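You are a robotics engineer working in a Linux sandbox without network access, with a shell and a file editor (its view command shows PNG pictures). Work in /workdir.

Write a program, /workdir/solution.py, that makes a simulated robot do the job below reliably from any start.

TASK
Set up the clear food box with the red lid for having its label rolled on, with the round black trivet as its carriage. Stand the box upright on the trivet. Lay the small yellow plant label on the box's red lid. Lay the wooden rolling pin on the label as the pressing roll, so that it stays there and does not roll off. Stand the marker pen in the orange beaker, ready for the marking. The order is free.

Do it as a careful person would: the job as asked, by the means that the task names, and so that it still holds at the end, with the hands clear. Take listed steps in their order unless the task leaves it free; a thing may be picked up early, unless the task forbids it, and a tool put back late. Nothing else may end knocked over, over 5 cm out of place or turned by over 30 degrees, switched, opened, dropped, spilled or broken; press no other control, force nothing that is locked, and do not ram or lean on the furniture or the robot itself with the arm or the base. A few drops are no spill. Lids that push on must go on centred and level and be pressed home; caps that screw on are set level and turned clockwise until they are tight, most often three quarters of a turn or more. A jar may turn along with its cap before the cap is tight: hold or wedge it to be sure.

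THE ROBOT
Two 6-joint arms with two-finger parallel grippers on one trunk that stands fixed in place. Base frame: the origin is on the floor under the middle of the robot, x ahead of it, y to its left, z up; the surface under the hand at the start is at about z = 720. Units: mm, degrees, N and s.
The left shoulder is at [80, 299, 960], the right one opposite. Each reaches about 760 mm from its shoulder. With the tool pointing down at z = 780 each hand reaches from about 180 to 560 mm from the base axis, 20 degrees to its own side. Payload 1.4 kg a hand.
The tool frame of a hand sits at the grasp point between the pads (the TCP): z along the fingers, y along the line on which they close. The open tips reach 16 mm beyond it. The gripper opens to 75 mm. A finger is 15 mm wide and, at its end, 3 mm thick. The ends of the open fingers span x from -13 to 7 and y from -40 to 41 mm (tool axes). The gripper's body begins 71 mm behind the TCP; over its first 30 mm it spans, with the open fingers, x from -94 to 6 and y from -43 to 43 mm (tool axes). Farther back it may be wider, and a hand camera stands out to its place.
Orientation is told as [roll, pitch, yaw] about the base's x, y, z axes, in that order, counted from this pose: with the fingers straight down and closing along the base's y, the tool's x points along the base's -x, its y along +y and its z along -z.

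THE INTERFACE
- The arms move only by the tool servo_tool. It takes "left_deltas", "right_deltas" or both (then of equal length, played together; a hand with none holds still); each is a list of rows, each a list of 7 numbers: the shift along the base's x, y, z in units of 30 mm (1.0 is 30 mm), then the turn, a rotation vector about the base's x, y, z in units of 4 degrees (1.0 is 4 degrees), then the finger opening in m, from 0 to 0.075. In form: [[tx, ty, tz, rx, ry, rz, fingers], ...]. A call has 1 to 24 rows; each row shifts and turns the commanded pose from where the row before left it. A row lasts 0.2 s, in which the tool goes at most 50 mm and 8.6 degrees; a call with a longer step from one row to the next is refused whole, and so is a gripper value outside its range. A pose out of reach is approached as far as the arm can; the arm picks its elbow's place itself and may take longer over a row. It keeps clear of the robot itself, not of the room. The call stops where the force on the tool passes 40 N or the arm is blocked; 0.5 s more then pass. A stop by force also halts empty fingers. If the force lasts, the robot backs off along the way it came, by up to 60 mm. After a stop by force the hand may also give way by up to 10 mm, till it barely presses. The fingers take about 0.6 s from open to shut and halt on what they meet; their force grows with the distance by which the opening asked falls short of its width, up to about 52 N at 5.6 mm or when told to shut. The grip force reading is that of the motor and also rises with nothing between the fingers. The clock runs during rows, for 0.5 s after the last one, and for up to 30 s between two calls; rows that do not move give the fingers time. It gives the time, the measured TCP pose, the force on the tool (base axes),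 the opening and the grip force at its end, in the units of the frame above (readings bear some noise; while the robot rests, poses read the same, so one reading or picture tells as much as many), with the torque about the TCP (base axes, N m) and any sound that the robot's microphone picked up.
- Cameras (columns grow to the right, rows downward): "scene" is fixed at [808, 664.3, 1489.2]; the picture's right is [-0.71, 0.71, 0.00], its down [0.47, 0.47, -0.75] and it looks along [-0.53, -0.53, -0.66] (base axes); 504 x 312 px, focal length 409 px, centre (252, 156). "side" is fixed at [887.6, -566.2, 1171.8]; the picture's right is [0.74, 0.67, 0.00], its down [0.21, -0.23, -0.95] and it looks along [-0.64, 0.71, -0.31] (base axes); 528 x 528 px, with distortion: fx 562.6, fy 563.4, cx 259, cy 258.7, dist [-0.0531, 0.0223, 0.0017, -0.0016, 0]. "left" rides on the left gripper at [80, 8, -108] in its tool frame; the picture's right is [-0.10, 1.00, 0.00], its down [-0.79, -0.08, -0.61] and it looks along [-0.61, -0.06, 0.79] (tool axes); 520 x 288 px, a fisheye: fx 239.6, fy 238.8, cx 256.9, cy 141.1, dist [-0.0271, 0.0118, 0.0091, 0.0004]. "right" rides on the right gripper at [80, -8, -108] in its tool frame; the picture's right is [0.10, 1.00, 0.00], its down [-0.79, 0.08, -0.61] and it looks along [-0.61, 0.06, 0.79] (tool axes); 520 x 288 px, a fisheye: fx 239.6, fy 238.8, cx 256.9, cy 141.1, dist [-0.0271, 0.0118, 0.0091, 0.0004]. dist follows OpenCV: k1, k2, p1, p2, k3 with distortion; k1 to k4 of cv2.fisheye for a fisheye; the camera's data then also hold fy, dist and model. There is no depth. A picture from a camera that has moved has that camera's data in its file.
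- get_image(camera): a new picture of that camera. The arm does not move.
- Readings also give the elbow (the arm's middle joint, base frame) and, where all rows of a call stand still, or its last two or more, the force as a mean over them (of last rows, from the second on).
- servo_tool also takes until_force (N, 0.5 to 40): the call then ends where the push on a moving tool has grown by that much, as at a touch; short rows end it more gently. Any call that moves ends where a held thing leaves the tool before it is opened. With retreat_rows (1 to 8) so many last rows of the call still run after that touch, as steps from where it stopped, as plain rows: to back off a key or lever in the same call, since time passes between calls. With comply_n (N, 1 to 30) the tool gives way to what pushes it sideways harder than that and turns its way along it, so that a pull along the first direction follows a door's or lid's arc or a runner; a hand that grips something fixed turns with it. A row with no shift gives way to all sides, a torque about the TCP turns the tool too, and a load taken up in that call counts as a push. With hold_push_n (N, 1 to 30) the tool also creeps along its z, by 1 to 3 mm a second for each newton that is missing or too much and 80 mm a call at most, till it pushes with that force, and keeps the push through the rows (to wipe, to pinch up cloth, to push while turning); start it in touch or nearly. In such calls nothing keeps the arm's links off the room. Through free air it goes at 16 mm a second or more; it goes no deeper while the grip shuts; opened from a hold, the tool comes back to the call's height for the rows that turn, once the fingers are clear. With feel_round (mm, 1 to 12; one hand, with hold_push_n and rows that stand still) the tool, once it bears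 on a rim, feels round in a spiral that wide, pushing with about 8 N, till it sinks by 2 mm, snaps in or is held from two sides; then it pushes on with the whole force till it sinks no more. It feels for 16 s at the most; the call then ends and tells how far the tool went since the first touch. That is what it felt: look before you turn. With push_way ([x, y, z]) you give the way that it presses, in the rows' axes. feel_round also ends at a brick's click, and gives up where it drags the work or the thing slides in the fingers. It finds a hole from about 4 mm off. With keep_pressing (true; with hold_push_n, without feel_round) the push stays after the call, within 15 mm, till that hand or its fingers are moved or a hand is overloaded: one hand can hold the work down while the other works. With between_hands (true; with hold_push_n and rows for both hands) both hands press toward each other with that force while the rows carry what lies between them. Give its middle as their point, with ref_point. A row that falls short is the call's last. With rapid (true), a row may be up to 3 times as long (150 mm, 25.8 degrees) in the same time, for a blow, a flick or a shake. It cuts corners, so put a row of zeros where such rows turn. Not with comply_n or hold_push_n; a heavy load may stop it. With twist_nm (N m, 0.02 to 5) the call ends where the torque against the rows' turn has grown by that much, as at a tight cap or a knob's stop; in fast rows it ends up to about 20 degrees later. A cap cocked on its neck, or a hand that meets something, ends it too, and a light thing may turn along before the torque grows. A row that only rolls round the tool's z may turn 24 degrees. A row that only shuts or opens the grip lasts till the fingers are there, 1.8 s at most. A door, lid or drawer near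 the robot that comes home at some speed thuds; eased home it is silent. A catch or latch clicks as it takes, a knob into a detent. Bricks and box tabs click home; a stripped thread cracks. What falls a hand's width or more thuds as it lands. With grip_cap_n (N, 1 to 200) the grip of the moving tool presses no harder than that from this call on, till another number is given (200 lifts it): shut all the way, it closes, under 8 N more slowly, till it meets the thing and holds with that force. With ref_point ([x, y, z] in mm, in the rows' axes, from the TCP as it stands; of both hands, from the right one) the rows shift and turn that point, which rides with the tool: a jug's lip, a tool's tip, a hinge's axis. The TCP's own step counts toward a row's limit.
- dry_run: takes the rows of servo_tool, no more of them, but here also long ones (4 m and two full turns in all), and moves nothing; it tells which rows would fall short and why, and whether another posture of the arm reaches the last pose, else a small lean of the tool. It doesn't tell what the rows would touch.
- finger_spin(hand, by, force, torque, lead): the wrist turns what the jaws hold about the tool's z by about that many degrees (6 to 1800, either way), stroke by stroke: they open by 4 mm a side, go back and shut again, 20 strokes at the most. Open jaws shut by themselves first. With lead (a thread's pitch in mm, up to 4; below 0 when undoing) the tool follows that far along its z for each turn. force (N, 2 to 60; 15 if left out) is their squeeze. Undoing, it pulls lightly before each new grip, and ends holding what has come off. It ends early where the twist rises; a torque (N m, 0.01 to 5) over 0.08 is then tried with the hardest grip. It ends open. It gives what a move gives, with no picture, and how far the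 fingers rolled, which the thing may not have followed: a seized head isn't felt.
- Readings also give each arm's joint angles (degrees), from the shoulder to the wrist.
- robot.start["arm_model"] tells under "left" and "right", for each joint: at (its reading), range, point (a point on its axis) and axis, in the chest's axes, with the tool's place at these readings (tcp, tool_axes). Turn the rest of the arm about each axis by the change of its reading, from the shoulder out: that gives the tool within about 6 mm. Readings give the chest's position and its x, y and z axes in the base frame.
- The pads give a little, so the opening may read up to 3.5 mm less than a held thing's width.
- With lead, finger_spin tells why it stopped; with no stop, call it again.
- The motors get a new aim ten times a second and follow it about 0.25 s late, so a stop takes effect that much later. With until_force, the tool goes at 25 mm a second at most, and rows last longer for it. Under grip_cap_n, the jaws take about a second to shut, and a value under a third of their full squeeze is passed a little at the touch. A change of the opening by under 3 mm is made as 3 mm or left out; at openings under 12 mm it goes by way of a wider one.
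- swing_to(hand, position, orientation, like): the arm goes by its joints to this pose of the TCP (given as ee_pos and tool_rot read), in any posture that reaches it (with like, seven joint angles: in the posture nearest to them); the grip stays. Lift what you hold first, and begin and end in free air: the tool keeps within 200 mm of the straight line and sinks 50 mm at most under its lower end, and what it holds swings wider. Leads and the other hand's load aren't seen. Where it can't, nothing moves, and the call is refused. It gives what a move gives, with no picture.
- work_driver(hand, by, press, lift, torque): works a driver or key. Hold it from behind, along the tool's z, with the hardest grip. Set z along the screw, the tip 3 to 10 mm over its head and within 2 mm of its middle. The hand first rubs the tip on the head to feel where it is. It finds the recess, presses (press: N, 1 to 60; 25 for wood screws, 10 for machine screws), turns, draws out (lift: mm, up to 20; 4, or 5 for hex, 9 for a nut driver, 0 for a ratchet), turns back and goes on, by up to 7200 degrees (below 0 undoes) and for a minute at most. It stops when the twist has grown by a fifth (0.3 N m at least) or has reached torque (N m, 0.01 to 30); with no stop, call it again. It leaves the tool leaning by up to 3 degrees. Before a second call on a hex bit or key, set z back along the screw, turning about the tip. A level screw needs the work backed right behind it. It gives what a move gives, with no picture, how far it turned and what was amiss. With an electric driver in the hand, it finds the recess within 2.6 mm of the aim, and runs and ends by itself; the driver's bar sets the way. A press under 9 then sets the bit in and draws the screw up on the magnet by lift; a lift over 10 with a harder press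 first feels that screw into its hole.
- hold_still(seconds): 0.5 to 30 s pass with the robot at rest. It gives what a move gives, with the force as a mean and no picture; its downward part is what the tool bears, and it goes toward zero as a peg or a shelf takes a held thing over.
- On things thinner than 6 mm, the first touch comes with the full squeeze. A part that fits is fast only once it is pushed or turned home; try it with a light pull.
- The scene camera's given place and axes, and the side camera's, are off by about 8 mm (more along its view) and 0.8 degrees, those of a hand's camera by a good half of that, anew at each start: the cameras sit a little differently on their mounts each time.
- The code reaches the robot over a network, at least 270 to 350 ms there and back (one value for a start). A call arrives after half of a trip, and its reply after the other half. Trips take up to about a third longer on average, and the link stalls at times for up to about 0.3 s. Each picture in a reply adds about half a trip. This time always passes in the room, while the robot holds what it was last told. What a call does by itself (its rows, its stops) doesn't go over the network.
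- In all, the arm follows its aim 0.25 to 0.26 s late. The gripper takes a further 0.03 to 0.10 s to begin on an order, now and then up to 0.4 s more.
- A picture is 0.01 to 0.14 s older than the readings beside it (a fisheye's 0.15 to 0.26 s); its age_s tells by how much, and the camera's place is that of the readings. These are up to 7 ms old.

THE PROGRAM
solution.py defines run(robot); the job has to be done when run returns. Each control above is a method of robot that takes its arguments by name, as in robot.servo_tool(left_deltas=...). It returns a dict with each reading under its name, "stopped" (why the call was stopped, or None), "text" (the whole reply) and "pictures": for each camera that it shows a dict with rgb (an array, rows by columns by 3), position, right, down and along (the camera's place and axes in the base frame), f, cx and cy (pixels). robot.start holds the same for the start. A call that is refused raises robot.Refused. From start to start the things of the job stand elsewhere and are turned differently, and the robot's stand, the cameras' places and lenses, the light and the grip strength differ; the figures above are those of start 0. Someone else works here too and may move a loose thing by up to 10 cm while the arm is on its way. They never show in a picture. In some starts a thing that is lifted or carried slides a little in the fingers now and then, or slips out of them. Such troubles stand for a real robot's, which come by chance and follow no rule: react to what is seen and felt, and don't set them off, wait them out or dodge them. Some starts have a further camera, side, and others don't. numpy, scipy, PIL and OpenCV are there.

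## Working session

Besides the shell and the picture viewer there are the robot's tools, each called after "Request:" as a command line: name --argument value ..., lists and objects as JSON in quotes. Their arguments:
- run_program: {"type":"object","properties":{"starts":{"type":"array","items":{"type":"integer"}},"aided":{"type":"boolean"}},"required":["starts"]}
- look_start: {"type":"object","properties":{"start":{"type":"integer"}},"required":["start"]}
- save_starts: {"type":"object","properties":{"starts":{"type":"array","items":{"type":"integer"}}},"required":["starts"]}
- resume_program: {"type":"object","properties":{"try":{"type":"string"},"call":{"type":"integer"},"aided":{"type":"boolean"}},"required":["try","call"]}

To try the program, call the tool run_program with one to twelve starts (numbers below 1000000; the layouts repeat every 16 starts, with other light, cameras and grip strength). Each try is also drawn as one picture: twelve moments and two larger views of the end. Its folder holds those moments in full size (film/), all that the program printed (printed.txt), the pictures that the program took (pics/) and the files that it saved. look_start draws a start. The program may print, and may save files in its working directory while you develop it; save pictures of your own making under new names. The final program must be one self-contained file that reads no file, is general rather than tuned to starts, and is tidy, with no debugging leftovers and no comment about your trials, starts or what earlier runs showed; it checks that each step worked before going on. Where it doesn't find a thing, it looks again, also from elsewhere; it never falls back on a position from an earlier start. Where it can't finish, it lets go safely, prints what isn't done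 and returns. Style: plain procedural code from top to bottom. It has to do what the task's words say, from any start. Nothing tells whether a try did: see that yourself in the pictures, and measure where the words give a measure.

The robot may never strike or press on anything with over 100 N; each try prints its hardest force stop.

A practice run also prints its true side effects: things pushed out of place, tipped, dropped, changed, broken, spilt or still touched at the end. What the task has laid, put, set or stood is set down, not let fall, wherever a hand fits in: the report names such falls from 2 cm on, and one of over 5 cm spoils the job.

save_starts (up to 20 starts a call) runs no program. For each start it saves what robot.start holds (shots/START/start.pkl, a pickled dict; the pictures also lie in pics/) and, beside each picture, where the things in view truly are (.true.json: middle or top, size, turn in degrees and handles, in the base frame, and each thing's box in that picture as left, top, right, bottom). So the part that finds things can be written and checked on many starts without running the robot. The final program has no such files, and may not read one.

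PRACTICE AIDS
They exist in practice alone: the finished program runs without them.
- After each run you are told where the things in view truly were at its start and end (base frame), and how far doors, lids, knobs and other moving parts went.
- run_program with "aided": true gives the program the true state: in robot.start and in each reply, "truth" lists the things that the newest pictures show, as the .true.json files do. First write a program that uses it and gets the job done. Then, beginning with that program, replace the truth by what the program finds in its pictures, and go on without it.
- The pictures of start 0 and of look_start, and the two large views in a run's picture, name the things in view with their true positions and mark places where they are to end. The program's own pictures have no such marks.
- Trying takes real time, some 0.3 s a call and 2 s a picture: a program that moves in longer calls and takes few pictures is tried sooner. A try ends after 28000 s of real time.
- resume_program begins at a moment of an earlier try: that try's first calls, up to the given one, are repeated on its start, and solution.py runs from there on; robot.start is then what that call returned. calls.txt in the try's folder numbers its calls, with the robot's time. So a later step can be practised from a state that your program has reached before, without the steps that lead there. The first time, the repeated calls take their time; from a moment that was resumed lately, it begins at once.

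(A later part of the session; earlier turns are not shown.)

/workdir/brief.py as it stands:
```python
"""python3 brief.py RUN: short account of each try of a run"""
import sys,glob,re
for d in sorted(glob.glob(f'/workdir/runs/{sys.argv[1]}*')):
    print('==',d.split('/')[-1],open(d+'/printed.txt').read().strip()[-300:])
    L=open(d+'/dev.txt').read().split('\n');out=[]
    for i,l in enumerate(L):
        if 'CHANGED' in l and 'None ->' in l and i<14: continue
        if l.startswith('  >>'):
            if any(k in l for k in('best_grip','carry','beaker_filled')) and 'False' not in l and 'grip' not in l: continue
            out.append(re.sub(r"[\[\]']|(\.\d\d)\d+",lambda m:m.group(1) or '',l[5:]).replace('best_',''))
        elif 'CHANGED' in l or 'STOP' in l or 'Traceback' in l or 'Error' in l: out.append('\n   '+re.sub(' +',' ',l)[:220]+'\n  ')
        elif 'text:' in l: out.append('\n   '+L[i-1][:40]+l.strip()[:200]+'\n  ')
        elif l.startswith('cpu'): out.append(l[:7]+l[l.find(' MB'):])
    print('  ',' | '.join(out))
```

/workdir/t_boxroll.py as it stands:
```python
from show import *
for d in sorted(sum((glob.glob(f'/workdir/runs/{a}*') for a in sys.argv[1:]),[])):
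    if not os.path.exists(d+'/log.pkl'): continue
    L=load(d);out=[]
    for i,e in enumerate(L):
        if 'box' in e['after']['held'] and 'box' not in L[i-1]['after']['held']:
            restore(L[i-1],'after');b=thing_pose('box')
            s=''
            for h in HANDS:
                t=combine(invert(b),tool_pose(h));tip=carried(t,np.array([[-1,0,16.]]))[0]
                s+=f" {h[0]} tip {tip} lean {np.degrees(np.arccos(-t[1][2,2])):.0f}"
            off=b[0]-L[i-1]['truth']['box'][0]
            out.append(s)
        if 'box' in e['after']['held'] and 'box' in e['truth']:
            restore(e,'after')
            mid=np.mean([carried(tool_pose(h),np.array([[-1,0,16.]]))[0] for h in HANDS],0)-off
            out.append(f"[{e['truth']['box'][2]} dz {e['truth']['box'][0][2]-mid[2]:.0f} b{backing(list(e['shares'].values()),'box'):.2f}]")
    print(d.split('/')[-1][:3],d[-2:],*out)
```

Request:
run_program --starts '[56,53,55,59,61,63,65,62]' --aided true

```text
start 56: the program ran to its end; ended at 483 s after 301 calls; force stops 0; side effects: none; picture: runs/034_start56/film.png
truly, at the start (base frame, mm): food box middle [490.0, -176.0, 750.0], turned -90.0 degrees; trivet middle [500.0, 4.0, 729.0], turned -90.0 degrees; plant label middle [600.0, 164.0, 813.0], turned -90.0 degrees; lid middle [490.0, -176.0, 779.0], turned -90.0 degrees; rolling pin middle [350.0, 14.0, 748.0], turned -90.0 degrees; marker pen middle [455.0, 304.0, 729.0], turned -116.0 degrees; orange beaker middle [638.0, 279.0, 778.0], turned 176.0 degrees; measuring jug middle [700.0, -337.0, 792.0], turned -110.0 degrees; hand scoop middle [715.0, -171.0, 741.0], turned -4.0 degrees; tumbler middle [600.0, 164.0, 766.0], turned -90.0 degrees; kitchen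 scale tare button middle [714.0, -41.0, 739.0], slid to -0.0 (shut 0.0, open 2.0)
truly, at the end (base frame, mm): food box middle [504.0, 5.0, 768.0], turned -86.0 degrees; trivet middle [502.0, 4.0, 729.0], turned -90.0 degrees; plant label middle [508.0, -32.0, 806.0], turned -175.0 degrees; lid middle [504.0, 5.0, 797.0], turned -86.0 degrees; rolling pin middle [184.0, 19.0, 73.0], turned -94.0 degrees; marker pen middle [651.0, 284.0, 790.0], turned -174.0 degrees; orange beaker middle [638.0, 279.0, 778.0], turned 176.0 degrees; tumbler middle [600.0, 164.0, 766.0], turned -90.0 degrees; measuring jug middle [700.0, -337.0, 792.0], turned -110.0 degrees
truly, parts that move: kitchen scale tare button slides from 0 (shut) to 2 (open) mm: -0 at the start, -0 to -0 on the way, -0 at the end
Not done: the rolling pin does not lie on the label

start 53: the program ran to its end; ended at 435 s after 304 calls; force stops 0; side effects: none; picture: runs/034_start53/film.png
truly, at the start (base frame, mm): food box middle [490.0, -260.0, 750.0], turned -90.0 degrees; trivet middle [500.0, -80.0, 729.0], turned -90.0 degrees; plant label middle [600.0, 80.0, 813.0], turned -90.0 degrees; lid middle [490.0, -260.0, 779.0], turned -90.0 degrees; rolling pin middle [350.0, -70.0, 748.0], turned -90.0 degrees; marker pen middle [453.0, 126.0, 729.0], turned -123.0 degrees; orange beaker middle [575.0, 210.0, 778.0], turned -23.0 degrees; tumbler middle [600.0, 80.0, 766.0], turned -90.0 degrees
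truly, at the end (base frame, mm): food box middle [504.0, -79.0, 768.0], turned -88.0 degrees; trivet middle [500.0, -80.0, 729.0], turned -90.0 degrees; plant label middle [497.0, -114.0, 806.0], turned -168.0 degrees; lid middle [504.0, -80.0, 797.0], turned -88.0 degrees; rolling pin middle [499.0, -106.0, 834.0], turned -88.0 degrees; marker pen middle [586.0, 215.0, 789.0], turned 27.0 degrees; orange beaker middle [575.0, 210.0, 778.0], turned -23.0 degrees; measuring jug middle [700.0, -420.0, 792.0], turned -110.0 degrees; tumbler middle [600.0, 80.0, 766.0], turned -90.0 degrees
truly, parts that move: kitchen scale tare button slides from 0 (shut) to 2 (open) mm: -0 at the start, -0 to -0 on the way, -0 at the end
Done.

start 55: the program ran to its end; ended at 437 s after 304 calls; force stops 0; side effects: none; picture: runs/034_start55/film.png
truly, at the start (base frame, mm): food box middle [530.0, -240.0, 750.0], turned -90.0 degrees; trivet middle [540.0, -60.0, 729.0], turned -90.0 degrees; plant label middle [640.0, 100.0, 813.0], turned -90.0 degrees; lid middle [530.0, -240.0, 779.0], turned -90.0 degrees; rolling pin middle [378.0, 22.0, 748.0], turned -97.0 degrees; marker pen middle [476.0, 182.0, 729.0], turned 71.0 degrees; orange beaker middle [635.0, 212.0, 778.0], turned 114.0 degrees; tumbler middle [640.0, 100.0, 766.0], turned -90.0 degrees
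truly, at the end (base frame, mm): food box middle [539.0, -63.0, 768.0], turned -91.0 degrees; trivet middle [540.0, -60.0, 729.0], turned -90.0 degrees; plant label middle [524.0, -103.0, 806.0], turned -163.0 degrees; lid middle [539.0, -63.0, 797.0], turned -91.0 degrees; rolling pin middle [537.0, -96.0, 835.0], turned -92.0 degrees; marker pen middle [648.0, 211.0, 789.0], turned -3.0 degrees; orange beaker middle [636.0, 212.0, 778.0], turned 114.0 degrees; tumbler middle [640.0, 100.0, 766.0], turned -90.0 degrees
truly, parts that move: kitchen scale tare button slides from 0 (shut) to 2 (open) mm: -0 at the start, -0 to -0 on the way, -0 at the end
Done.

start 59: the program ran to its end; ended at 521 s after 377 calls; force stops 0; side effects: none; picture: runs/034_start59/film.png
truly, at the start (base frame, mm): food box middle [473.0, -290.0, 750.0], turned -90.0 degrees; trivet middle [483.0, -110.0, 729.0], turned -90.0 degrees; plant label middle [583.0, 50.0, 813.0], turned -90.0 degrees; lid middle [473.0, -290.0, 779.0], turned -90.0 degrees; rolling pin middle [333.0, -100.0, 748.0], turned -90.0 degrees; marker pen middle [407.0, 88.0, 729.0], turned -111.0 degrees; orange beaker middle [438.0, 268.0, 778.0], turned -154.0 degrees; tumbler middle [583.0, 50.0, 766.0], turned -90.0 degrees
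truly, at the end (base frame, mm): food box middle [486.0, -113.0, 768.0], turned -92.0 degrees; trivet middle [483.0, -110.0, 729.0], turned -90.0 degrees; plant label middle [475.0, -146.0, 806.0], turned -161.0 degrees; lid middle [486.0, -113.0, 797.0], turned -92.0 degrees; rolling pin middle [478.0, -136.0, 835.0], turned -92.0 degrees; marker pen middle [452.0, 258.0, 790.0], turned 145.0 degrees; orange beaker middle [438.0, 268.0, 778.0], turned -154.0 degrees; measuring jug middle [683.0, -450.0, 792.0], turned -110.0 degrees; tumbler middle [583.0, 50.0, 766.0], turned -90.0 degrees; hand scoop middle [698.0, -285.0, 741.0], turned -4.0 degrees
truly, parts that move: kitchen scale tare button slides from 0 (shut) to 2 (open) mm: -0 at the start, -0 to -0 on the way, -0 at the end
Done.

start 61: the program ran to its end; ended at 531 s after 379 calls; force stops 0; side effects: none; picture: runs/034_start61/film.png
truly, at the start (base frame, mm): food box middle [540.0, -186.0, 750.0], turned -90.0 degrees; trivet middle [550.0, -6.0, 729.0], turned -90.0 degrees; plant label middle [650.0, 154.0, 813.0], turned -90.0 degrees; lid middle [540.0, -186.0, 779.0], turned -90.0 degrees; rolling pin middle [381.0, 75.0, 748.0], turned 92.0 degrees; marker pen middle [521.0, 251.0, 729.0], turned -149.0 degrees; orange beaker middle [673.0, 272.0, 778.0], turned 53.0 degrees; tumbler middle [650.0, 154.0, 766.0], turned -90.0 degrees
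truly, at the end (base frame, mm): food box middle [602.0, 16.0, 768.0], turned -73.0 degrees; trivet middle [608.0, 16.0, 729.0], turned -85.0 degrees; plant label middle [601.0, -23.0, 806.0], turned -143.0 degrees; lid middle [602.0, 16.0, 797.0], turned -73.0 degrees; rolling pin middle [607.0, -12.0, 835.0], turned 107.0 degrees; marker pen middle [687.0, 273.0, 789.0], turned 7.0 degrees; orange beaker middle [674.0, 272.0, 778.0], turned 53.0 degrees; tumbler middle [650.0, 154.0, 766.0], turned -90.0 degrees
truly, parts that move: kitchen scale tare button slides from 0 (shut) to 2 (open) mm: -0 at the start, -0 to -0 on the way, -0 at the end
Done.

start 63: the program ran to its end; ended at 410 s after 309 calls; force stops 0; side effects: none; picture: runs/034_start63/film.png
truly, at the start (base frame, mm): food box middle [540.0, -177.0, 750.0], turned -90.0 degrees; trivet middle [550.0, 3.0, 729.0], turned -90.0 degrees; plant label middle [650.0, 163.0, 813.0], turned -90.0 degrees; lid middle [540.0, -177.0, 779.0], turned -90.0 degrees; rolling pin middle [385.0, 48.0, 748.0], turned -94.0 degrees; marker pen middle [519.0, 210.0, 729.0], turned 64.0 degrees; orange beaker middle [676.0, 283.0, 778.0], turned 83.0 degrees
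truly, at the end (base frame, mm): food box middle [555.0, 2.0, 768.0], turned -89.0 degrees; trivet middle [550.0, 3.0, 729.0], turned -90.0 degrees; plant label middle [544.0, -32.0, 806.0], turned -158.0 degrees; lid middle [555.0, 2.0, 797.0], turned -89.0 degrees; rolling pin middle [547.0, -28.0, 835.0], turned -89.0 degrees; marker pen middle [690.0, 284.0, 789.0], turned 22.0 degrees; orange beaker middle [677.0, 283.0, 778.0], turned 83.0 degrees; tumbler middle [650.0, 163.0, 766.0], turned -90.0 degrees
truly, parts that move: kitchen scale tare button slides from 0 (shut) to 2 (open) mm: -0 at the start, -0 to -0 on the way, -0 at the end
Done.

start 65: the program ran to its end; ended at 528 s after 370 calls; force stops 0; side effects: none; picture: runs/034_start65/film.png
truly, at the start (base frame, mm): food box middle [490.0, -222.0, 750.0], turned -90.0 degrees; trivet middle [545.0, -37.0, 729.0], turned 1.0 degrees; plant label middle [600.0, 118.0, 813.0], turned -90.0 degrees; lid middle [490.0, -222.0, 779.0], turned -90.0 degrees; rolling pin middle [387.0, -118.0, 748.0], turned 88.0 degrees; marker pen middle [361.0, 196.0, 729.0], turned 59.0 degrees; orange beaker middle [527.0, 321.0, 778.0], turned -53.0 degrees; tumbler middle [600.0, 118.0, 766.0], turned -90.0 degrees
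truly, at the end (base frame, mm): food box middle [550.0, -34.0, 768.0], turned -74.0 degrees; trivet middle [545.0, -37.0, 729.0], turned 1.0 degrees; plant label middle [547.0, -72.0, 806.0], turned -145.0 degrees; lid middle [550.0, -34.0, 797.0], turned -74.0 degrees; rolling pin middle [543.0, -59.0, 834.0], turned -74.0 degrees; marker pen middle [538.0, 332.0, 790.0], turned 50.0 degrees; orange beaker middle [528.0, 322.0, 778.0], turned -53.0 degrees; measuring jug middle [700.0, -382.0, 792.0], turned -110.0 degrees; tumbler middle [600.0, 118.0, 766.0], turned -90.0 degrees
truly, parts that move: kitchen scale tare button slides from 0 (shut) to 2 (open) mm: -0 at the start, -0 to -0 on the way, -0 at the end
Done.

start 62: the program ran to its end; ended at 442 s after 324 calls; force stops 0; side effects: none; picture: runs/034_start62/film.png
truly, at the start (base frame, mm): food box middle [440.0, -148.0, 750.0], turned -90.0 degrees; trivet middle [450.0, 32.0, 729.0], turned -90.0 degrees; plant label middle [550.0, 192.0, 813.0], turned -90.0 degrees; lid middle [440.0, -148.0, 779.0], turned -90.0 degrees; rolling pin middle [317.0, -49.0, 748.0], turned -90.0 degrees; marker pen middle [312.0, 235.0, 729.0], turned 146.0 degrees; orange beaker middle [447.0, 361.0, 778.0], turned 111.0 degrees; measuring jug middle [650.0, -308.0, 792.0], turned -110.0 degrees; hand scoop middle [665.0, -143.0, 741.0], turned -4.0 degrees; tumbler middle [550.0, 192.0, 766.0], turned -90.0 degrees; kitchen scale tare button middle [664.0, -13.0, 739.0], slid to -0.0 (shut 0.0, open 2.0)
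truly, at the end (base frame, mm): food box middle [454.0, 31.0, 768.0], turned -89.0 degrees; trivet middle [450.0, 32.0, 729.0], turned -90.0 degrees; plant label middle [454.0, -4.0, 806.0], turned -180.0 degrees; lid middle [454.0, 31.0, 797.0], turned -89.0 degrees; rolling pin middle [451.0, 1.0, 835.0], turned -89.0 degrees; marker pen middle [456.0, 373.0, 790.0], turned -132.0 degrees; orange beaker middle [447.0, 362.0, 778.0], turned 111.0 degrees; tumbler middle [550.0, 192.0, 766.0], turned -90.0 degrees; measuring jug middle [650.0, -308.0, 792.0], turned -110.0 degrees; blue canister cap middle [759.0, 368.0, 907.0], turned -87.0 degrees
truly, parts that move: kitchen scale tare button slides from 0 (shut) to 2 (open) mm: -0 at the start, -0 to -0 on the way, -0 at the end
Done.
```

```bash
cd /workdir && python3 brief.py 034; python3 t_boxroll.py 034
```

```text
== 034_start53 Done.
   grip pen 1s left | take left, pen 6s True | setting left, pen 0s 0.96 | put left, pen, beaker 9s True | grip label 0s left | take left, label 6s True | setting left, label 0s 0.90 | 
    check label 0s CHANGED [ 498. -117.5 849.4] -> [ 498.6 -119.8 848.8] [-1,-4,0]
   | 
    check label 1s CHANGED [ 496. -117. 825.5] -> [ 495.4 -114.2 823.9] [-2,-1,-1]
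   | put left, label, box 8s True | release label rel  -6. -34.  19. tilt 10 box 504. -79. 797. | grip pin 0s right | take right, pin 8s True | setting right, pin 0s 0.97 | 
   #286 t=406 glide<settle<put<g  3 r [ 499text: ['heard: pop']
   | 
   #287 t=408 glide<settle<put<g  4 r [ 498text: ['heard: snap']
   | put right, pin, box 7s True | release pin rel  -2. -26.  38. tilt 13 box 504. -80. 797. | cpu 100 MB 313
== 034_start55 Done.
   grip pen 1s left | take left, pen 6s True | setting left, pen 0s 0.91 | put left, pen, beaker 8s True | grip label 0s left | take left, label 6s True | setting left, label 0s 0.78 | put left, label, box 6s True | release label rel -12. -39.  14. tilt 9 box 541. -64. 797. | grip pin 0s right | take right, pin 8s True | setting right, pin 0s 0.94 | put right, pin, box 6s True | release pin rel -12. -33.  37. tilt 17 box 540. -63. 798. | cpu 95. MB 302
== 034_start56 Not done: the rolling pin does not lie on the label
   grip pen 2s left | take left, pen 7s True | setting left, pen 0s 0.90 | put left, pen, beaker 10s True | grip label 0s left | take left, label 6s True | setting left, label 0s 0.98 | put left, label, box 7s True | release label rel   3. -38.  15. tilt 10 box 501.   5. 797. | grip pin 0s right | take right, pin 8s True | setting right, pin 0s 0.94 | 
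   #264 t=352 travel<put<g<carry 18 r [388.2 28.6 869.8] F[-0.1 0.9 0.2] gap 0.0 g39 STOP stopped in row 8 (right hand): the held thing left the tool; the commanded pose is now the measured one 
   | put right, pin, box 0s False | 
   #265 t=354 exert<holds<carry<g  8 r [388text: ['heard: thud']
   | cpu 145 MB 343
== 034_start59 Done.
   grip pen 0s right | take right, pen 7s True | setting right, pen 0s -2.22 | better_rest right 6s 439.   57.3 729.3 | put right, pen 5s True | grip pen 1s left | take left, pen 7s True | setting left, pen 0s 0.94 | put left, pen, beaker 9s True | grip label 0s left | take left, label 7s True | setting left, label 0s 0.85 | put left, label, box 9s True | release label rel -13. -35.  16. tilt 10 box  488. -111.  797. | grip pin 0s right | take right, pin 8s True | setting right, pin 0s 0.98 | put right, pin, box 8s True | release pin rel  -4. -24.  38. tilt 9 box  486. -113.  797. | cpu 123 MB 306
== 034_start61 Done.
   grip pen 0s left | take left, pen 6s True | setting left, pen 0s -2.27 | better_rest left 3s 534.7 252.1 729.1 | put left, pen 6s True | grip pen 1s left | take left, pen 6s True | setting left, pen 0s 0.89 | put left, pen, beaker 8s True | 
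    check trivet 0s CHANGED [559.5 -9.1 727.9] -> [616.7 10.9 728.4] [9,-5,-1]
   | grip label 0s left | take left, label 7s True | setting left, label 0s 0.32 | put left, label, box 6s True | release label rel  -1. -40.  16. tilt 10 box 602.  17. 797. | grip pin 0s right | take right, pin 7s True | setting right, pin 0s 0.94 | put right, pin, box 6s True | release pin rel   4. -29.  37. tilt 21 box 602.  16. 798. | cpu 114 MB 314
== 034_start62 Done.
   grip pen 2s left | 
    check pen 5s CHANGED [308.9 234.5 729.1] -> [321.6 175.1 728.8] [-3,1,-1]
   | take left, pen 9s False | grip pen 1s left | take left, pen 6s True | setting left, pen 0s 0.83 | put left, pen, beaker 9s True | grip label 0s left | take left, label 18s True | setting left, label 0s 0.99 | put left, label, box 7s True | release label rel   0. -36.  19. tilt 0 box 454.  32. 797. | grip pin 0s right | take right, pin 6s True | setting right, pin 0s 0.94 | put right, pin, box 8s True | release pin rel  -4. -31.  38. tilt 20 box 454.  32. 797. | cpu 120 MB 304
== 034_start63 Done.
   grip pen 1s left | take left, pen 6s True | setting left, pen 0s 0.87 | put left, pen, beaker 8s True | grip label 0s left | take left, label 7s True | setting left, label 0s 0.90 | 
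    check label 0s CHANGED [552.3 -35.7 878.5] -> [553.8 -37.6 877.5] [6,-4,-2]
   | put left, label, box 5s True | release label rel -12. -35.  18. tilt 10 box 556.   2. 797. | grip pin 0s right | take right, pin 7s True | setting right, pin 0s 0.98 | put right, pin, box 7s True | release pin rel  -5. -31.  37. tilt 11 box 555.   2. 798. | cpu 92. MB 307
== 034_start65 Done.
   grip pen 3s left | 
    check pen 3s CHANGED [366.6 195. 729.4] -> [360.7 127.5 728.9] [6,-2,0]
   | take left, pen 8s False | grip pen 3s left | take left, pen 6s True | setting left, pen 0s 0.89 | put left, pen, beaker 8s True | grip label 0s left | take left, label 19s True | setting left, label 0s 0.62 | put left, label, box 5s True | release label rel  -3. -38.  16. tilt 11 box 550. -34. 797. | grip pin 0s right | 
   #276 t=393 glide<take<g<carry 9 r [ 395. -108. 814.2] F[ 0.4 -0.2 0.4] gap 0.0 g46 STOP stopped in row 9 (right hand): the held thing left the tool; the commanded pose is now the measured one 
   | take right, pin 8s False | 
    check pin 5s CHANGED None -> [ 367.1 -123.9 748. ] [3,-6,0]
   | grip pin 0s right | take right, pin 7s True | setting right, pin 0s 0.91 | put right, pin, box 8s True | release pin rel  -8. -25.  37. tilt 35 box 550. -34. 797. | cpu 118 MB 321
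034 53  l tip [ 87.6  -6.6 -11.4] lean 38 r tip [-86.7  -3.9 -10. ] lean 38 [3 dz 10 b0.85] [1 dz 10 b0.85] [2 dz 11 b0.84] [3 dz 11 b0.86]
034 55  l tip [90.3 -5.6 -6.9] lean 44 r tip [-87.4  -3.6 -11.6] lean 38 [3 dz 10 b0.92] [2 dz 10 b0.90] [3 dz 10 b0.80] [4 dz 10 b0.81]
034 56  l tip [89.8 -7.2 -8.2] lean 39 r tip [-83.5  -3.8 -10. ] lean 38 [2 dz 10 b0.88] [2 dz 10 b0.88] [2 dz 11 b0.81] [3 dz 11 b0.84]
034 59  l tip [87.5 -7.4 -9.7] lean 44 r tip [-88.3  -1.3 -13.3] lean 38 [4 dz 12 b0.84] [1 dz 11 b0.86] [2 dz 11 b0.86] [5 dz 12 b0.86]
034 61  l tip [88.1 -6.3 -1.3] lean 39 r tip [-86.2  -5.4 -10.5] lean 39 [1 dz 7 b0.89] [3 dz 6 b0.86] [4 dz 6 b0.84] [5 dz 6 b0.92]
034 62  l tip [87.3 -9.4 -6.1] lean 39 r tip [-87.5  -4.   -8.1] lean 38 [4 dz 6 b0.86] [2 dz 7 b0.89] [5 dz 7 b0.85] [2 dz 7 b0.86]
034 63  l tip [ 87.4  -5.  -10. ] lean 38 r tip [-86.   -3.6 -12. ] lean 38 [2 dz 11 b0.87] [1 dz 11 b0.83] [5 dz 12 b0.79] [8 dz 11 b0.83]
034 65  l tip [87.8 -6.5 -7.9] lean 38 r tip [-85.   -5.1 -10.2] lean 38 [2 dz 10 b0.80] [0 dz 9 b0.78] [1 dz 10 b0.75] [6 dz 9 b0.78]
```

```bash
cd /workdir && wc -l src/*.py && cat src/a_head.py src/b_arm.py
```

```text
  206 src/a_head.py
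   71 src/b_arm.py
   85 src/c_filter.py
  265 src/d_vision.py
  137 src/e_look.py
  186 src/f_move.py
  415 src/g_steps.py
 1365 total
"""Stack box, label and rolling pin on the trivet, and stand the marker pen in the beaker.

Things are found by matching their outlines in the pictures.  One Kalman filter holds
their poses together with the errors of the cameras and of the arms' joint readings,
so every look also tells where the fingers truly are.  Units: mm, degrees, N.
"""
import copy
import functools
import itertools

import cv2
import numpy as np
from numpy.lib.stride_tricks import sliding_window_view
from scipy.spatial import ConvexHull
from scipy.spatial.transform import Rotation

HANDS = ("left", "right")
JOINTS = [0, 1, 3, 4, 5, 6]
TABLE = 720.0
OPEN = 75.0
UP = np.array([0.0, 0.0, 1.0])
BASE = (np.zeros(3), np.eye(3))
FINGERS_DOWN = np.diag([-1.0, 1.0, -1.0])

# Everything that is learnt while the job runs.
world = {}


# ---------------------------------------------------------------- geometry

def unit(v):
    return v / (np.linalg.norm(v, axis=-1, keepdims=True) + 1e-9)


def turn(vector):
    return cv2.Rodrigues(np.radians(np.asarray(vector, float)))[0]


def turn_vector(axes):
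    return Rotation.from_matrix(axes).as_rotvec(degrees=True)


def from_angles(roll, pitch, yaw):
    return turn([0, 0, yaw]) @ turn([0, pitch, 0]) @ turn([roll, 0, 0])


def squared(axes):
    left, _, right = np.linalg.svd(axes)
    return left @ right


def heading(v):
    return np.degrees(np.arctan2(v[1], v[0]))


def level(angle):
    return turn([0, 0, angle])[:, 0]


def shifts(radii, step):
    """No shift, then level shifts by these lengths in all directions."""
    return [np.zeros(3)] + [radius * level(way) for radius in radii for way in range(0, 360, step)]


def better(*options):
    """The first of the options that begin with the greatest worth."""
    return max(options, key=lambda option: option[0])


def combine(outer, inner):
    """A pose is (position, axes); this gives the pose of `inner`, told within `outer`."""
    return outer[0] + outer[1] @ inner[0], outer[1] @ inner[1]


def invert(pose):
    return -pose[1].T @ pose[0], pose[1].T


def carried(pose, points):
    return points @ pose[1].T + pose[0]


def shifted(pose, shift):
    return pose[0] + shift, pose[1]


def backed(pose, length):
    return shifted(pose, -length * pose[1][:, 2])


def difference(start, end):
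    return np.r_[end[0] - start[0], turn_vector(end[1] @ start[1].T)]


def distance(start, end):
    return np.linalg.norm(end[0] - start[0])


# ---------------------------------------------------------------- shapes of the things

def rounded(length, width, radius, z, x=0.0, steps=7):
    corners = []
    for k, (sx, sy) in enumerate(((1, 1), (-1, 1), (-1, -1), (1, -1))):
        a = (k + np.linspace(0, 1, steps)) * np.pi / 2
        corners.append(np.c_[x + sx * (length / 2 - radius) + radius * np.cos(a),
                             sy * (width / 2 - radius) + radius * np.sin(a), np.full(steps, z)])
    return np.vstack(corners)


def upright(*rings):
    return np.vstack([rounded(2 * r, 2 * r, r, z, steps=13) for z, r in rings])


def lying(*rings):
    return upright(*rings)[::2, [2, 0, 1]]


def block(xs, ys, zs):
    return np.array(list(itertools.product(xs, ys, zs)), float)


# Colours are told as (log brightness, greenness, warmth).  For each material: how it stands out
# at its edge in these and in glare, the shades it takes from shadow to full light, and their leeway.
MATERIALS = {
    "red": ((0.3, -8, 0, 0), [(4.4, -0.3, 0.38), (5.3, -0.4, 0.48), (6.1, -0.29, 0.34), (6.5, -0.1, 0.12)],
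            (0.13, 0.16)),
    "orange": ((0.5, -7, 4, 0), [(4.5, -0.24, 0.42), (5.3, -0.28, 0.55), (5.8, -0.17, 0.5), (6.15, -0.07, 0.38)],
               (0.17, 0.14)),
    "iron": ((-1, -3, -8, 0), [(4.2, -0.02, 0.13), (5.3, -0.02, 0.08), (6.1, -0.01, 0.06)], (0.07, 0.11)),
    "yellow": ((0.3, 10, 0.5, 3.5), [(5.1, 0.13, 0.38), (6.1, 0.13, 0.28), (6.5, 0.11, 0.16), (6.7, 0.04, 0.04)],
               (0.07, 0.11)),
    "wood": ((1.8, 4, 0.5, 1.5), [(4.8, -0.06, 0.36), (5.3, -0.05, 0.36), (6.4, 0.04, 0.17), (6.7, 0.02, 0.04)],
             (0.05, 0.1)),
    "white": ((0.4, -5, -8, 1), [(5.2, 0, 0.13), (6.1, 0.01, 0.08), (6.7, 0, 0.02)], (0.035, 0.09)),
    "black": ((-1.5, -3, -7, 0), [(4.0, -0.02, 0.14), (5.3, -0.01, 0.11), (6.1, 0, 0.05)], (0.07, 0.13)),
    "finger": ((-1.2, 0, -1, 0), [(3.8, 0, 0.1), (5.8, 0, 0.1)], (0.3, 0.4)),
}

# Convex parts (material, corners, number of edge samples) about the thing's middle, x along it.
# The box is known by its lid.
PARTS = {
    "box": [("red", np.vstack([rounded(168, 97, 25, -7), rounded(168, 97, 25, 5),
                               rounded(160, 90, 21, 9)]), 64),
            ("red", block((83, 85), (-24, 24), (-17, 4)), 16),
            ("red", block((-85, -83), (-24, 24), (-17, 4)), 16)],
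    "trivet": [("iron", upright((2, 90), (7, 90), (9, 87)), 64)],
    "beaker": [("orange", upright((-57, 34), (56, 43)), 56)],
    "label": [("yellow", np.vstack([rounded(37, 62, 5, z, 34) for z in (-0.5, 0.5)]), 32),
              ("yellow", np.vstack([rounded(80, 11, 3, z, -12.5) for z in (-0.5, 0.5)]), 32)],
    "pen": [("black", lying((19.5, 9), (64, 9), (66.5, 7)), 20), ("white", lying((-61, 8.5), (19.5, 8.5)), 24),
            ("black", lying((-67.5, 6), (-61, 6)), 5)],
    "pin": [("wood", lying((-130, 25), (-127, 27.5), (127, 27.5), (130, 25)), 48),
            ("wood", lying((130, 9), (175, 13), (203, 11), (210, 7)), 20),
            ("wood", lying((-130, 9), (-175, 13), (-203, 11), (-210, 7)), 20)],
}
HEIGHT = {"box": 59.5, "trivet": 9, "beaker": 57.5, "label": 1, "pen": 9, "pin": 27.5}
TOP = 9  # of the trivet and of the lid, over their middles
HEAD = np.array([34.0, 0.0, 0.0])  # the middle of the label's head
HEADINGS = {"box": range(0, 180, 6), "trivet": [0], "beaker": [0], "label": range(0, 360, 8),
            "pen": range(0, 360, 6), "pin": range(0, 180, 2)}

# The outline of one finger as its camera sees it, in tool axes, y counted from its pad.
FINGER_EDGE = np.array([[-48, 2.5, -32], [-32, 1, -17], [-20, 0.4, -2], [-8, 0.4, 14], [4.7, 0.4, 16],
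                        [4.7, 2.9, 16], [5, 4.7, 6], [5, 6.1, -4], [5, 10.2, -18], [5, 16.5, -32]])


def solid(corners):
    """A convex body as its corners and the planes of its faces."""
    hull = ConvexHull(corners)
    return corners[hull.vertices], np.unique(hull.equations.round(3), axis=0)


SOLIDS = {name: [solid(corners) for _, corners, _ in parts] for name, parts in PARTS.items()}
SOLIDS["box"].append(solid(np.vstack([rounded(160, 88, 21, -4), rounded(148, 76, 18, -59)])))
BEAKER_WALLS = [solid(np.vstack([block((29, 34), (-11, 11), (-57,)), block((40, 44), (-14, 14), (57,))])
                      @ turn([0, 0, angle])) for angle in range(0, 360, 36)]
STAND_HEIGHT = 93  # of the label on the glass that it lies on at first
LABEL_STAND = solid(upright((-STAND_HEIGHT, 34), (-2, 40)))
ROBOT_STAND = solid(block((-100, 145), (-420, 420), (860, 925)))
TABLE_TOP = solid(block((200, 1200), (-1000, 1000), (TABLE - 40, TABLE)))


@functools.lru_cache(maxsize=None)
def hand_solids(gap):
    """The two fingers, their slides, the gripper's body, its camera and the wrist, in tool axes."""
    finger = np.vstack([block((-7, 5), (0, 3), (16,)), block((-22, 5), (0, 6), (-4,)),
                        block((-72, 5), (0, 30), (-54,))]) + [0, gap / 2, 0]
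    return [solid(corners) for corners in (
        finger, finger * [1, -1, 1], block((-90, 5), (-gap / 2 - 33, gap / 2 + 33), (-70, -54)),
        block((-94, 6), (-43, 43), (-100, -70)), block((0, 98), (-22, 22), (-128, -92)),
        block((-120, -10), (-35, 35), (-275, -100)))]


def separation(relative, first, second):
    """At least how far apart two solids are, the first having this pose within the second's axes."""
    return max((carried(pose, one[0]) @ other[1][:, :3].T + other[1][:, 3]).min(0).max()
               for pose, one, other in ((relative, first, second), (invert(relative), second, first)))


def screened(points, eye, pose, planes):
    """Which points a solid hides from the eye."""
    near, far = (carried(invert(pose), p) @ planes[:, :3].T + planes[:, 3] for p in (eye, points))
    crossing = near / (near - far + 1e-9)
    return np.where(far < near, crossing, 0).max(1) < np.minimum(np.where(far < near, 1, crossing).min(1), 1)


# ---------------------------------------------------------------- the arms' kinematics

def read_arm_model(start, hand):
    model, chest = start["arm_model"][hand], np.array(start["chest position"])
    return {"at": np.array(model["at"])[JOINTS], "range": np.array(model["range"])[JOINTS],
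            "point": np.array(model["point"])[JOINTS] + chest,
            "axis": unit(np.array(model["axis"])[JOINTS]),
            "tool": (np.array(model["tcp"]) + chest, squared(np.array(model["tool_axes"]).T))}


def chain(hand, joints):
    """The tool's pose at these joint angles, and a point and the direction of each axis."""
    arm = world["arm"][hand]
    link, points, axes = BASE, [], []
    for point, axis, angle in zip(arm["point"], arm["axis"], joints - arm["at"]):
        points.append(link[0] + link[1] @ point)
        axes.append(link[1] @ axis)
        swing = turn(axis * angle)
        link = combine(link, (point - swing @ point, swing))
    return combine(link, arm["tool"]), np.array(points), np.array(axes)


def forward(hand, joints):
    return chain(hand, joints)[0]


def bearing(hand, point):
    return heading(point - world["arm"][hand]["point"][0])


def inverse(hand, pose, joints=None):
    """Joint angles that put the tool at this pose, or None."""
    arm = world["arm"][hand]
    if joints is None:
        joints = np.array([arm["axis"][0][2] * bearing(hand, pose[0]), 45, 65, 55, 90, 0.0])
    for _ in range(20):
        here, points, directions = chain(hand, joints)
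        miss = difference(here, pose) * [1, 1, 1, 3, 3, 3]
        if np.linalg.norm(miss) < 0.05:
            return joints
        slopes = np.c_[np.radians(np.cross(directions, here[0] - points)), 3 * directions]
        step = np.linalg.solve(slopes @ slopes.T + 0.02 * np.eye(6), slopes @ miss)
        joints = np.clip(joints + step * min(1, 25 / np.abs(step).max()), *arm["range"].T)
    return None


def comfort(hand, joints):
    """1 or more with a well bent elbow and no joint near its limit, below 0 at the end of the arm's reach."""
    low, high = world["arm"][hand]["range"].T
    return min((min(*(joints - low), *(high - joints)) - 3) / 15, (joints[2] - 18) / 42)


def leaning(towards, lean, sideways=0.0):
    """Tool axes with the camera behind, the fingertips swung `lean` degrees `towards` a heading."""
    return turn([0, 0, towards]) @ turn([sideways, 0, 0]) @ turn([0, -lean, 0]) @ FINGERS_DOWN


def take_readings(reply):
    world["reply"] = reply
    world["read"] = {hand: (np.array(reply[hand + "_ee_pos"]),
                            from_angles(*reply[hand + "_tool_rot"]) @ FINGERS_DOWN) for hand in HANDS}


def read_joints(hand):
    return np.array(world["reply"][hand + "_joint angles"])[JOINTS]


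def read_gap(hand):
    return world["reply"][hand + "_finger_gap"]
```

```bash
cd /workdir && cat src/f_move.py
```

```text
# ---------------------------------------------------------------- moving

# For each joint: the torque (N mm) that bends it by a degree, and the degrees by which it trails its aim.
STIFFNESS = np.array([1400, 1400, 1400, 175, 175, 175])
FRICTION = np.array([0.19, 0.66, 0.52, 0.42, 0.35, 0.33])


def obstacles(skip=()):
    """Placed solids that a hand has to keep clear of."""
    things = [("table", BASE, TABLE_TOP), ("robot", BASE, ROBOT_STAND)]
    things += [(name, thing_pose(name), body) for name in world["axes"] if name not in world["held"]
               for body in (BEAKER_WALLS if name == "beaker" else SOLIDS[name])]
    if "label" in world["axes"]:
        things.append(("stand", world["found_at"].get("label") or thing_pose("label"), LABEL_STAND))
    return [(pose, body, carried(pose, body[0])) for name, pose, body in things if name not in skip]


def clearance(pose, bodies, around):
    """The least room between some solids at this pose and the obstacles, up to 40 mm."""
    room = 40
    for body in bodies:
        corners = carried(pose, body[0])
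        for other_pose, other, others in around:
            if max(*(corners.min(0) - others.max(0)), *(others.min(0) - corners.max(0))) < room:
                room = min(room, separation(combine(invert(other_pose), pose), body, other))
    return room


def grip_of(name):
    """The pose of a held thing in the tool's axes."""
    return combine(invert(tool_pose(world["held"][name])), thing_pose(name))


def ease(hand, poses, gap, touched):
    """How easily a hand takes all these poses: 1 with room to spare, below 0 not at all.

    Its fingers alone may meet the `touched` things.
    """
    worth, bodies, around, untouched = 1, hand_solids(gap), obstacles(), obstacles(touched)
    for pose in poses:
        joints = inverse(hand, pose)
        if joints is None:
            return -9
        worth = min(worth, comfort(hand, joints), clearance(pose, bodies[:2], untouched) / 14,
                    (clearance(pose, bodies[2:], around) - 4) / 18)
    return worth


def aim(hand, joints, lead, force):
    """The pose to command so that the soft arm stands at these joints and exerts this force."""
    pose, points, axes = chain(hand, joints)
    bend = np.cross(axes, pose[0] - points) @ force / STIFFNESS
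    return forward(hand, joints - joint_error(hand) + lead + bend)


def play(paths, forces=None, **options):
    """Move the hands through these lists of joint angles, while their forces change to the given ones.

    False where the robot stopped on the way.
    """
    rows = {}
    for hand, path in paths.items():
        old, aims = world["force"][hand], []
        world["force"][hand] = forces[hand] if forces else old
        for before, joints, force in zip(path[:1] + path, path + path[-1:],
                                         np.linspace(old, world["force"][hand], len(path) + 1)):
            world["lead"][hand] = np.clip(world["lead"][hand] + 6 * (joints - before), -FRICTION, FRICTION)
            aims.append(aim(hand, joints, world["lead"][hand], force))
        steps = [difference(a, b) / [30, 30, 30, 4, 4, 4] for a, b in zip(aims, aims[1:])]
        rows[hand + "_deltas"] = [[*map(float, step), world["gap"][hand] / 1000] for step in steps]
    for first in range(0, len(steps), 24):
        chunk = {key: some[first:first + 24] for key, some in rows.items()}
        try:
            take_readings(world["robot"].servo_tool(**chunk, **options))
        except world["robot"].Refused:
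            return False
        if world["reply"]["stopped"]:
            for hand in paths:
                world["lead"][hand], world["force"][hand] = np.zeros(6), np.zeros(3)
            return False
    for hand, path in paths.items():
        world["lead"][hand] = np.clip(world["lead"][hand] + path[-1] - true_joints(hand), -FRICTION, FRICTION)
    return True


def shares_of(change, step):
    """Fractions of a way, rising smoothly to 1 with at most `step` mm or a fifth as many degrees a row."""
    rows = int(np.ceil(1.5 * max(np.linalg.norm(change[:3]), 5 * np.linalg.norm(change[3:]), 1) / step))
    time = np.linspace(0, 1, rows + 1)[1:]
    return time * time * (3 - 2 * time)


def glide(goals, step=10, forces=None):
    """Move the hands in straight lines to these poses."""
    changes = {hand: difference(tool_pose(hand), goal) for hand, goal in goals.items()}
    shares = max((shares_of(change, step) for change in changes.values()), key=len)
    paths = {hand: [true_joints(hand)] for hand in goals}
    for (hand, change), share in itertools.product(changes.items(), shares):
        place, axes = tool_pose(hand)
        joints = inverse(hand, (place + share * change[:3], turn(share * change[3:]) @ axes), paths[hand][-1])
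        if joints is None:
            return False
        paths[hand].append(joints)
    return play(paths, forces)


def settle(goals):
    """Take out what the soft joints left of a move."""
    for _ in range(3):
        if max(distance(tool_pose(hand), goal) for hand, goal in goals.items()) < 1.5 or not glide(goals, 4):
            break


def touch_down(hand, depth):
    """Lower a load in small steps till the hand stays behind them, and hand its weight over to what it met."""
    heights = [tool_pose(hand)[0][2]]
    for _ in range(depth // 2):
        moved = glide({hand: shifted(tool_pose(hand), -2 * UP)}, 2)
        heights.append(tool_pose(hand)[0][2])
        if not moved or len(heights) > 2 and heights[-3] - heights[-1] < 1.2:
            break
    glide({hand: shifted(tool_pose(hand), 3 * UP)}, 0.7, {hand: np.zeros(3)})


def exert(forces):
    return play({hand: [true_joints(hand)] * 8 for hand in forces}, forces)


def grip(hand, gap, **options):
    world["gap"][hand] = gap
    return play({hand: [true_joints(hand)] * 6}, **options)


def joint_path(hand, stations, step):
    """Joint angles, row by row, through these stations."""
    path = [stations[0]]
    for a, b in zip(stations, stations[1:]):
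        poses = [forward(hand, a + share * (b - a)) for share in np.linspace(0, 1, 9)]
        change = 8 * np.abs([difference(*pair) for pair in zip(poses, poses[1:])]).max(0)
        path += [a + share * (b - a) for share in shares_of(change, step) if np.abs(b - a).max() > 0.1]
    return path


def travel(hand, goal, step=32):
    """Go to a pose by the joints, rising on the way as far as is needed to keep clear of things."""
    start, around = tool_pose(hand), obstacles()
    load = {name: grip_of(name) for name, holder in world["held"].items() if holder == hand}
    first, last = true_joints(hand), inverse(hand, goal)
    if last is None:
        return False

    def room(pose):
        return min([clearance(pose, hand_solids(round(max(read_gap(hand), world["gap"][hand]))), around)]
                   + [clearance(combine(pose, within), SOLIDS[name], around) for name, within in load.items()])

    def raised(pose, z):
        """Joints for a pose lifted to height z, or drawn in as well where the arm would not reach it."""
        inward = -level(bearing(hand, pose[0]))
        rise = max(z - pose[0][2], 0)
        tries = (inverse(hand, shifted(pose, rise * (UP + share * inward))) for share in (0, 0.5, 1))
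        return next((joints for joints in tries if joints is not None), None)

    wanted, routes = min(28, room(start) - 2, room(goal) - 2), []
    for z in min(start[0][2], goal[0][2]) + np.array([0, 30, 60, 100, 150, 210]):
        stations = [joints for joints in (first, raised(start, z), raised(goal, z), last) if joints is not None]
        path = joint_path(hand, stations, step)
        routes.append((min(room(forward(hand, joints)) for joints in path), path))
        if routes[-1][0] >= wanted:
            break
    least, path = better(*routes)
    if least < min(wanted, 8):
        return False
    return play({hand: path})


def park(hand, x=340, y=340, towards=-35, lean=25):
    """Lift a hand out of the cameras' way, to where its own camera overlooks the table."""
    out = 1 if hand == "left" else -1
    goal = np.array([x, y * out, 990.0]), leaning(towards * out, lean)
    if distance(tool_pose(hand), goal) > 30 and not travel(hand, goal):
        glide({hand: shifted(tool_pose(hand), 40 * UP)})
        travel(hand, goal)
```

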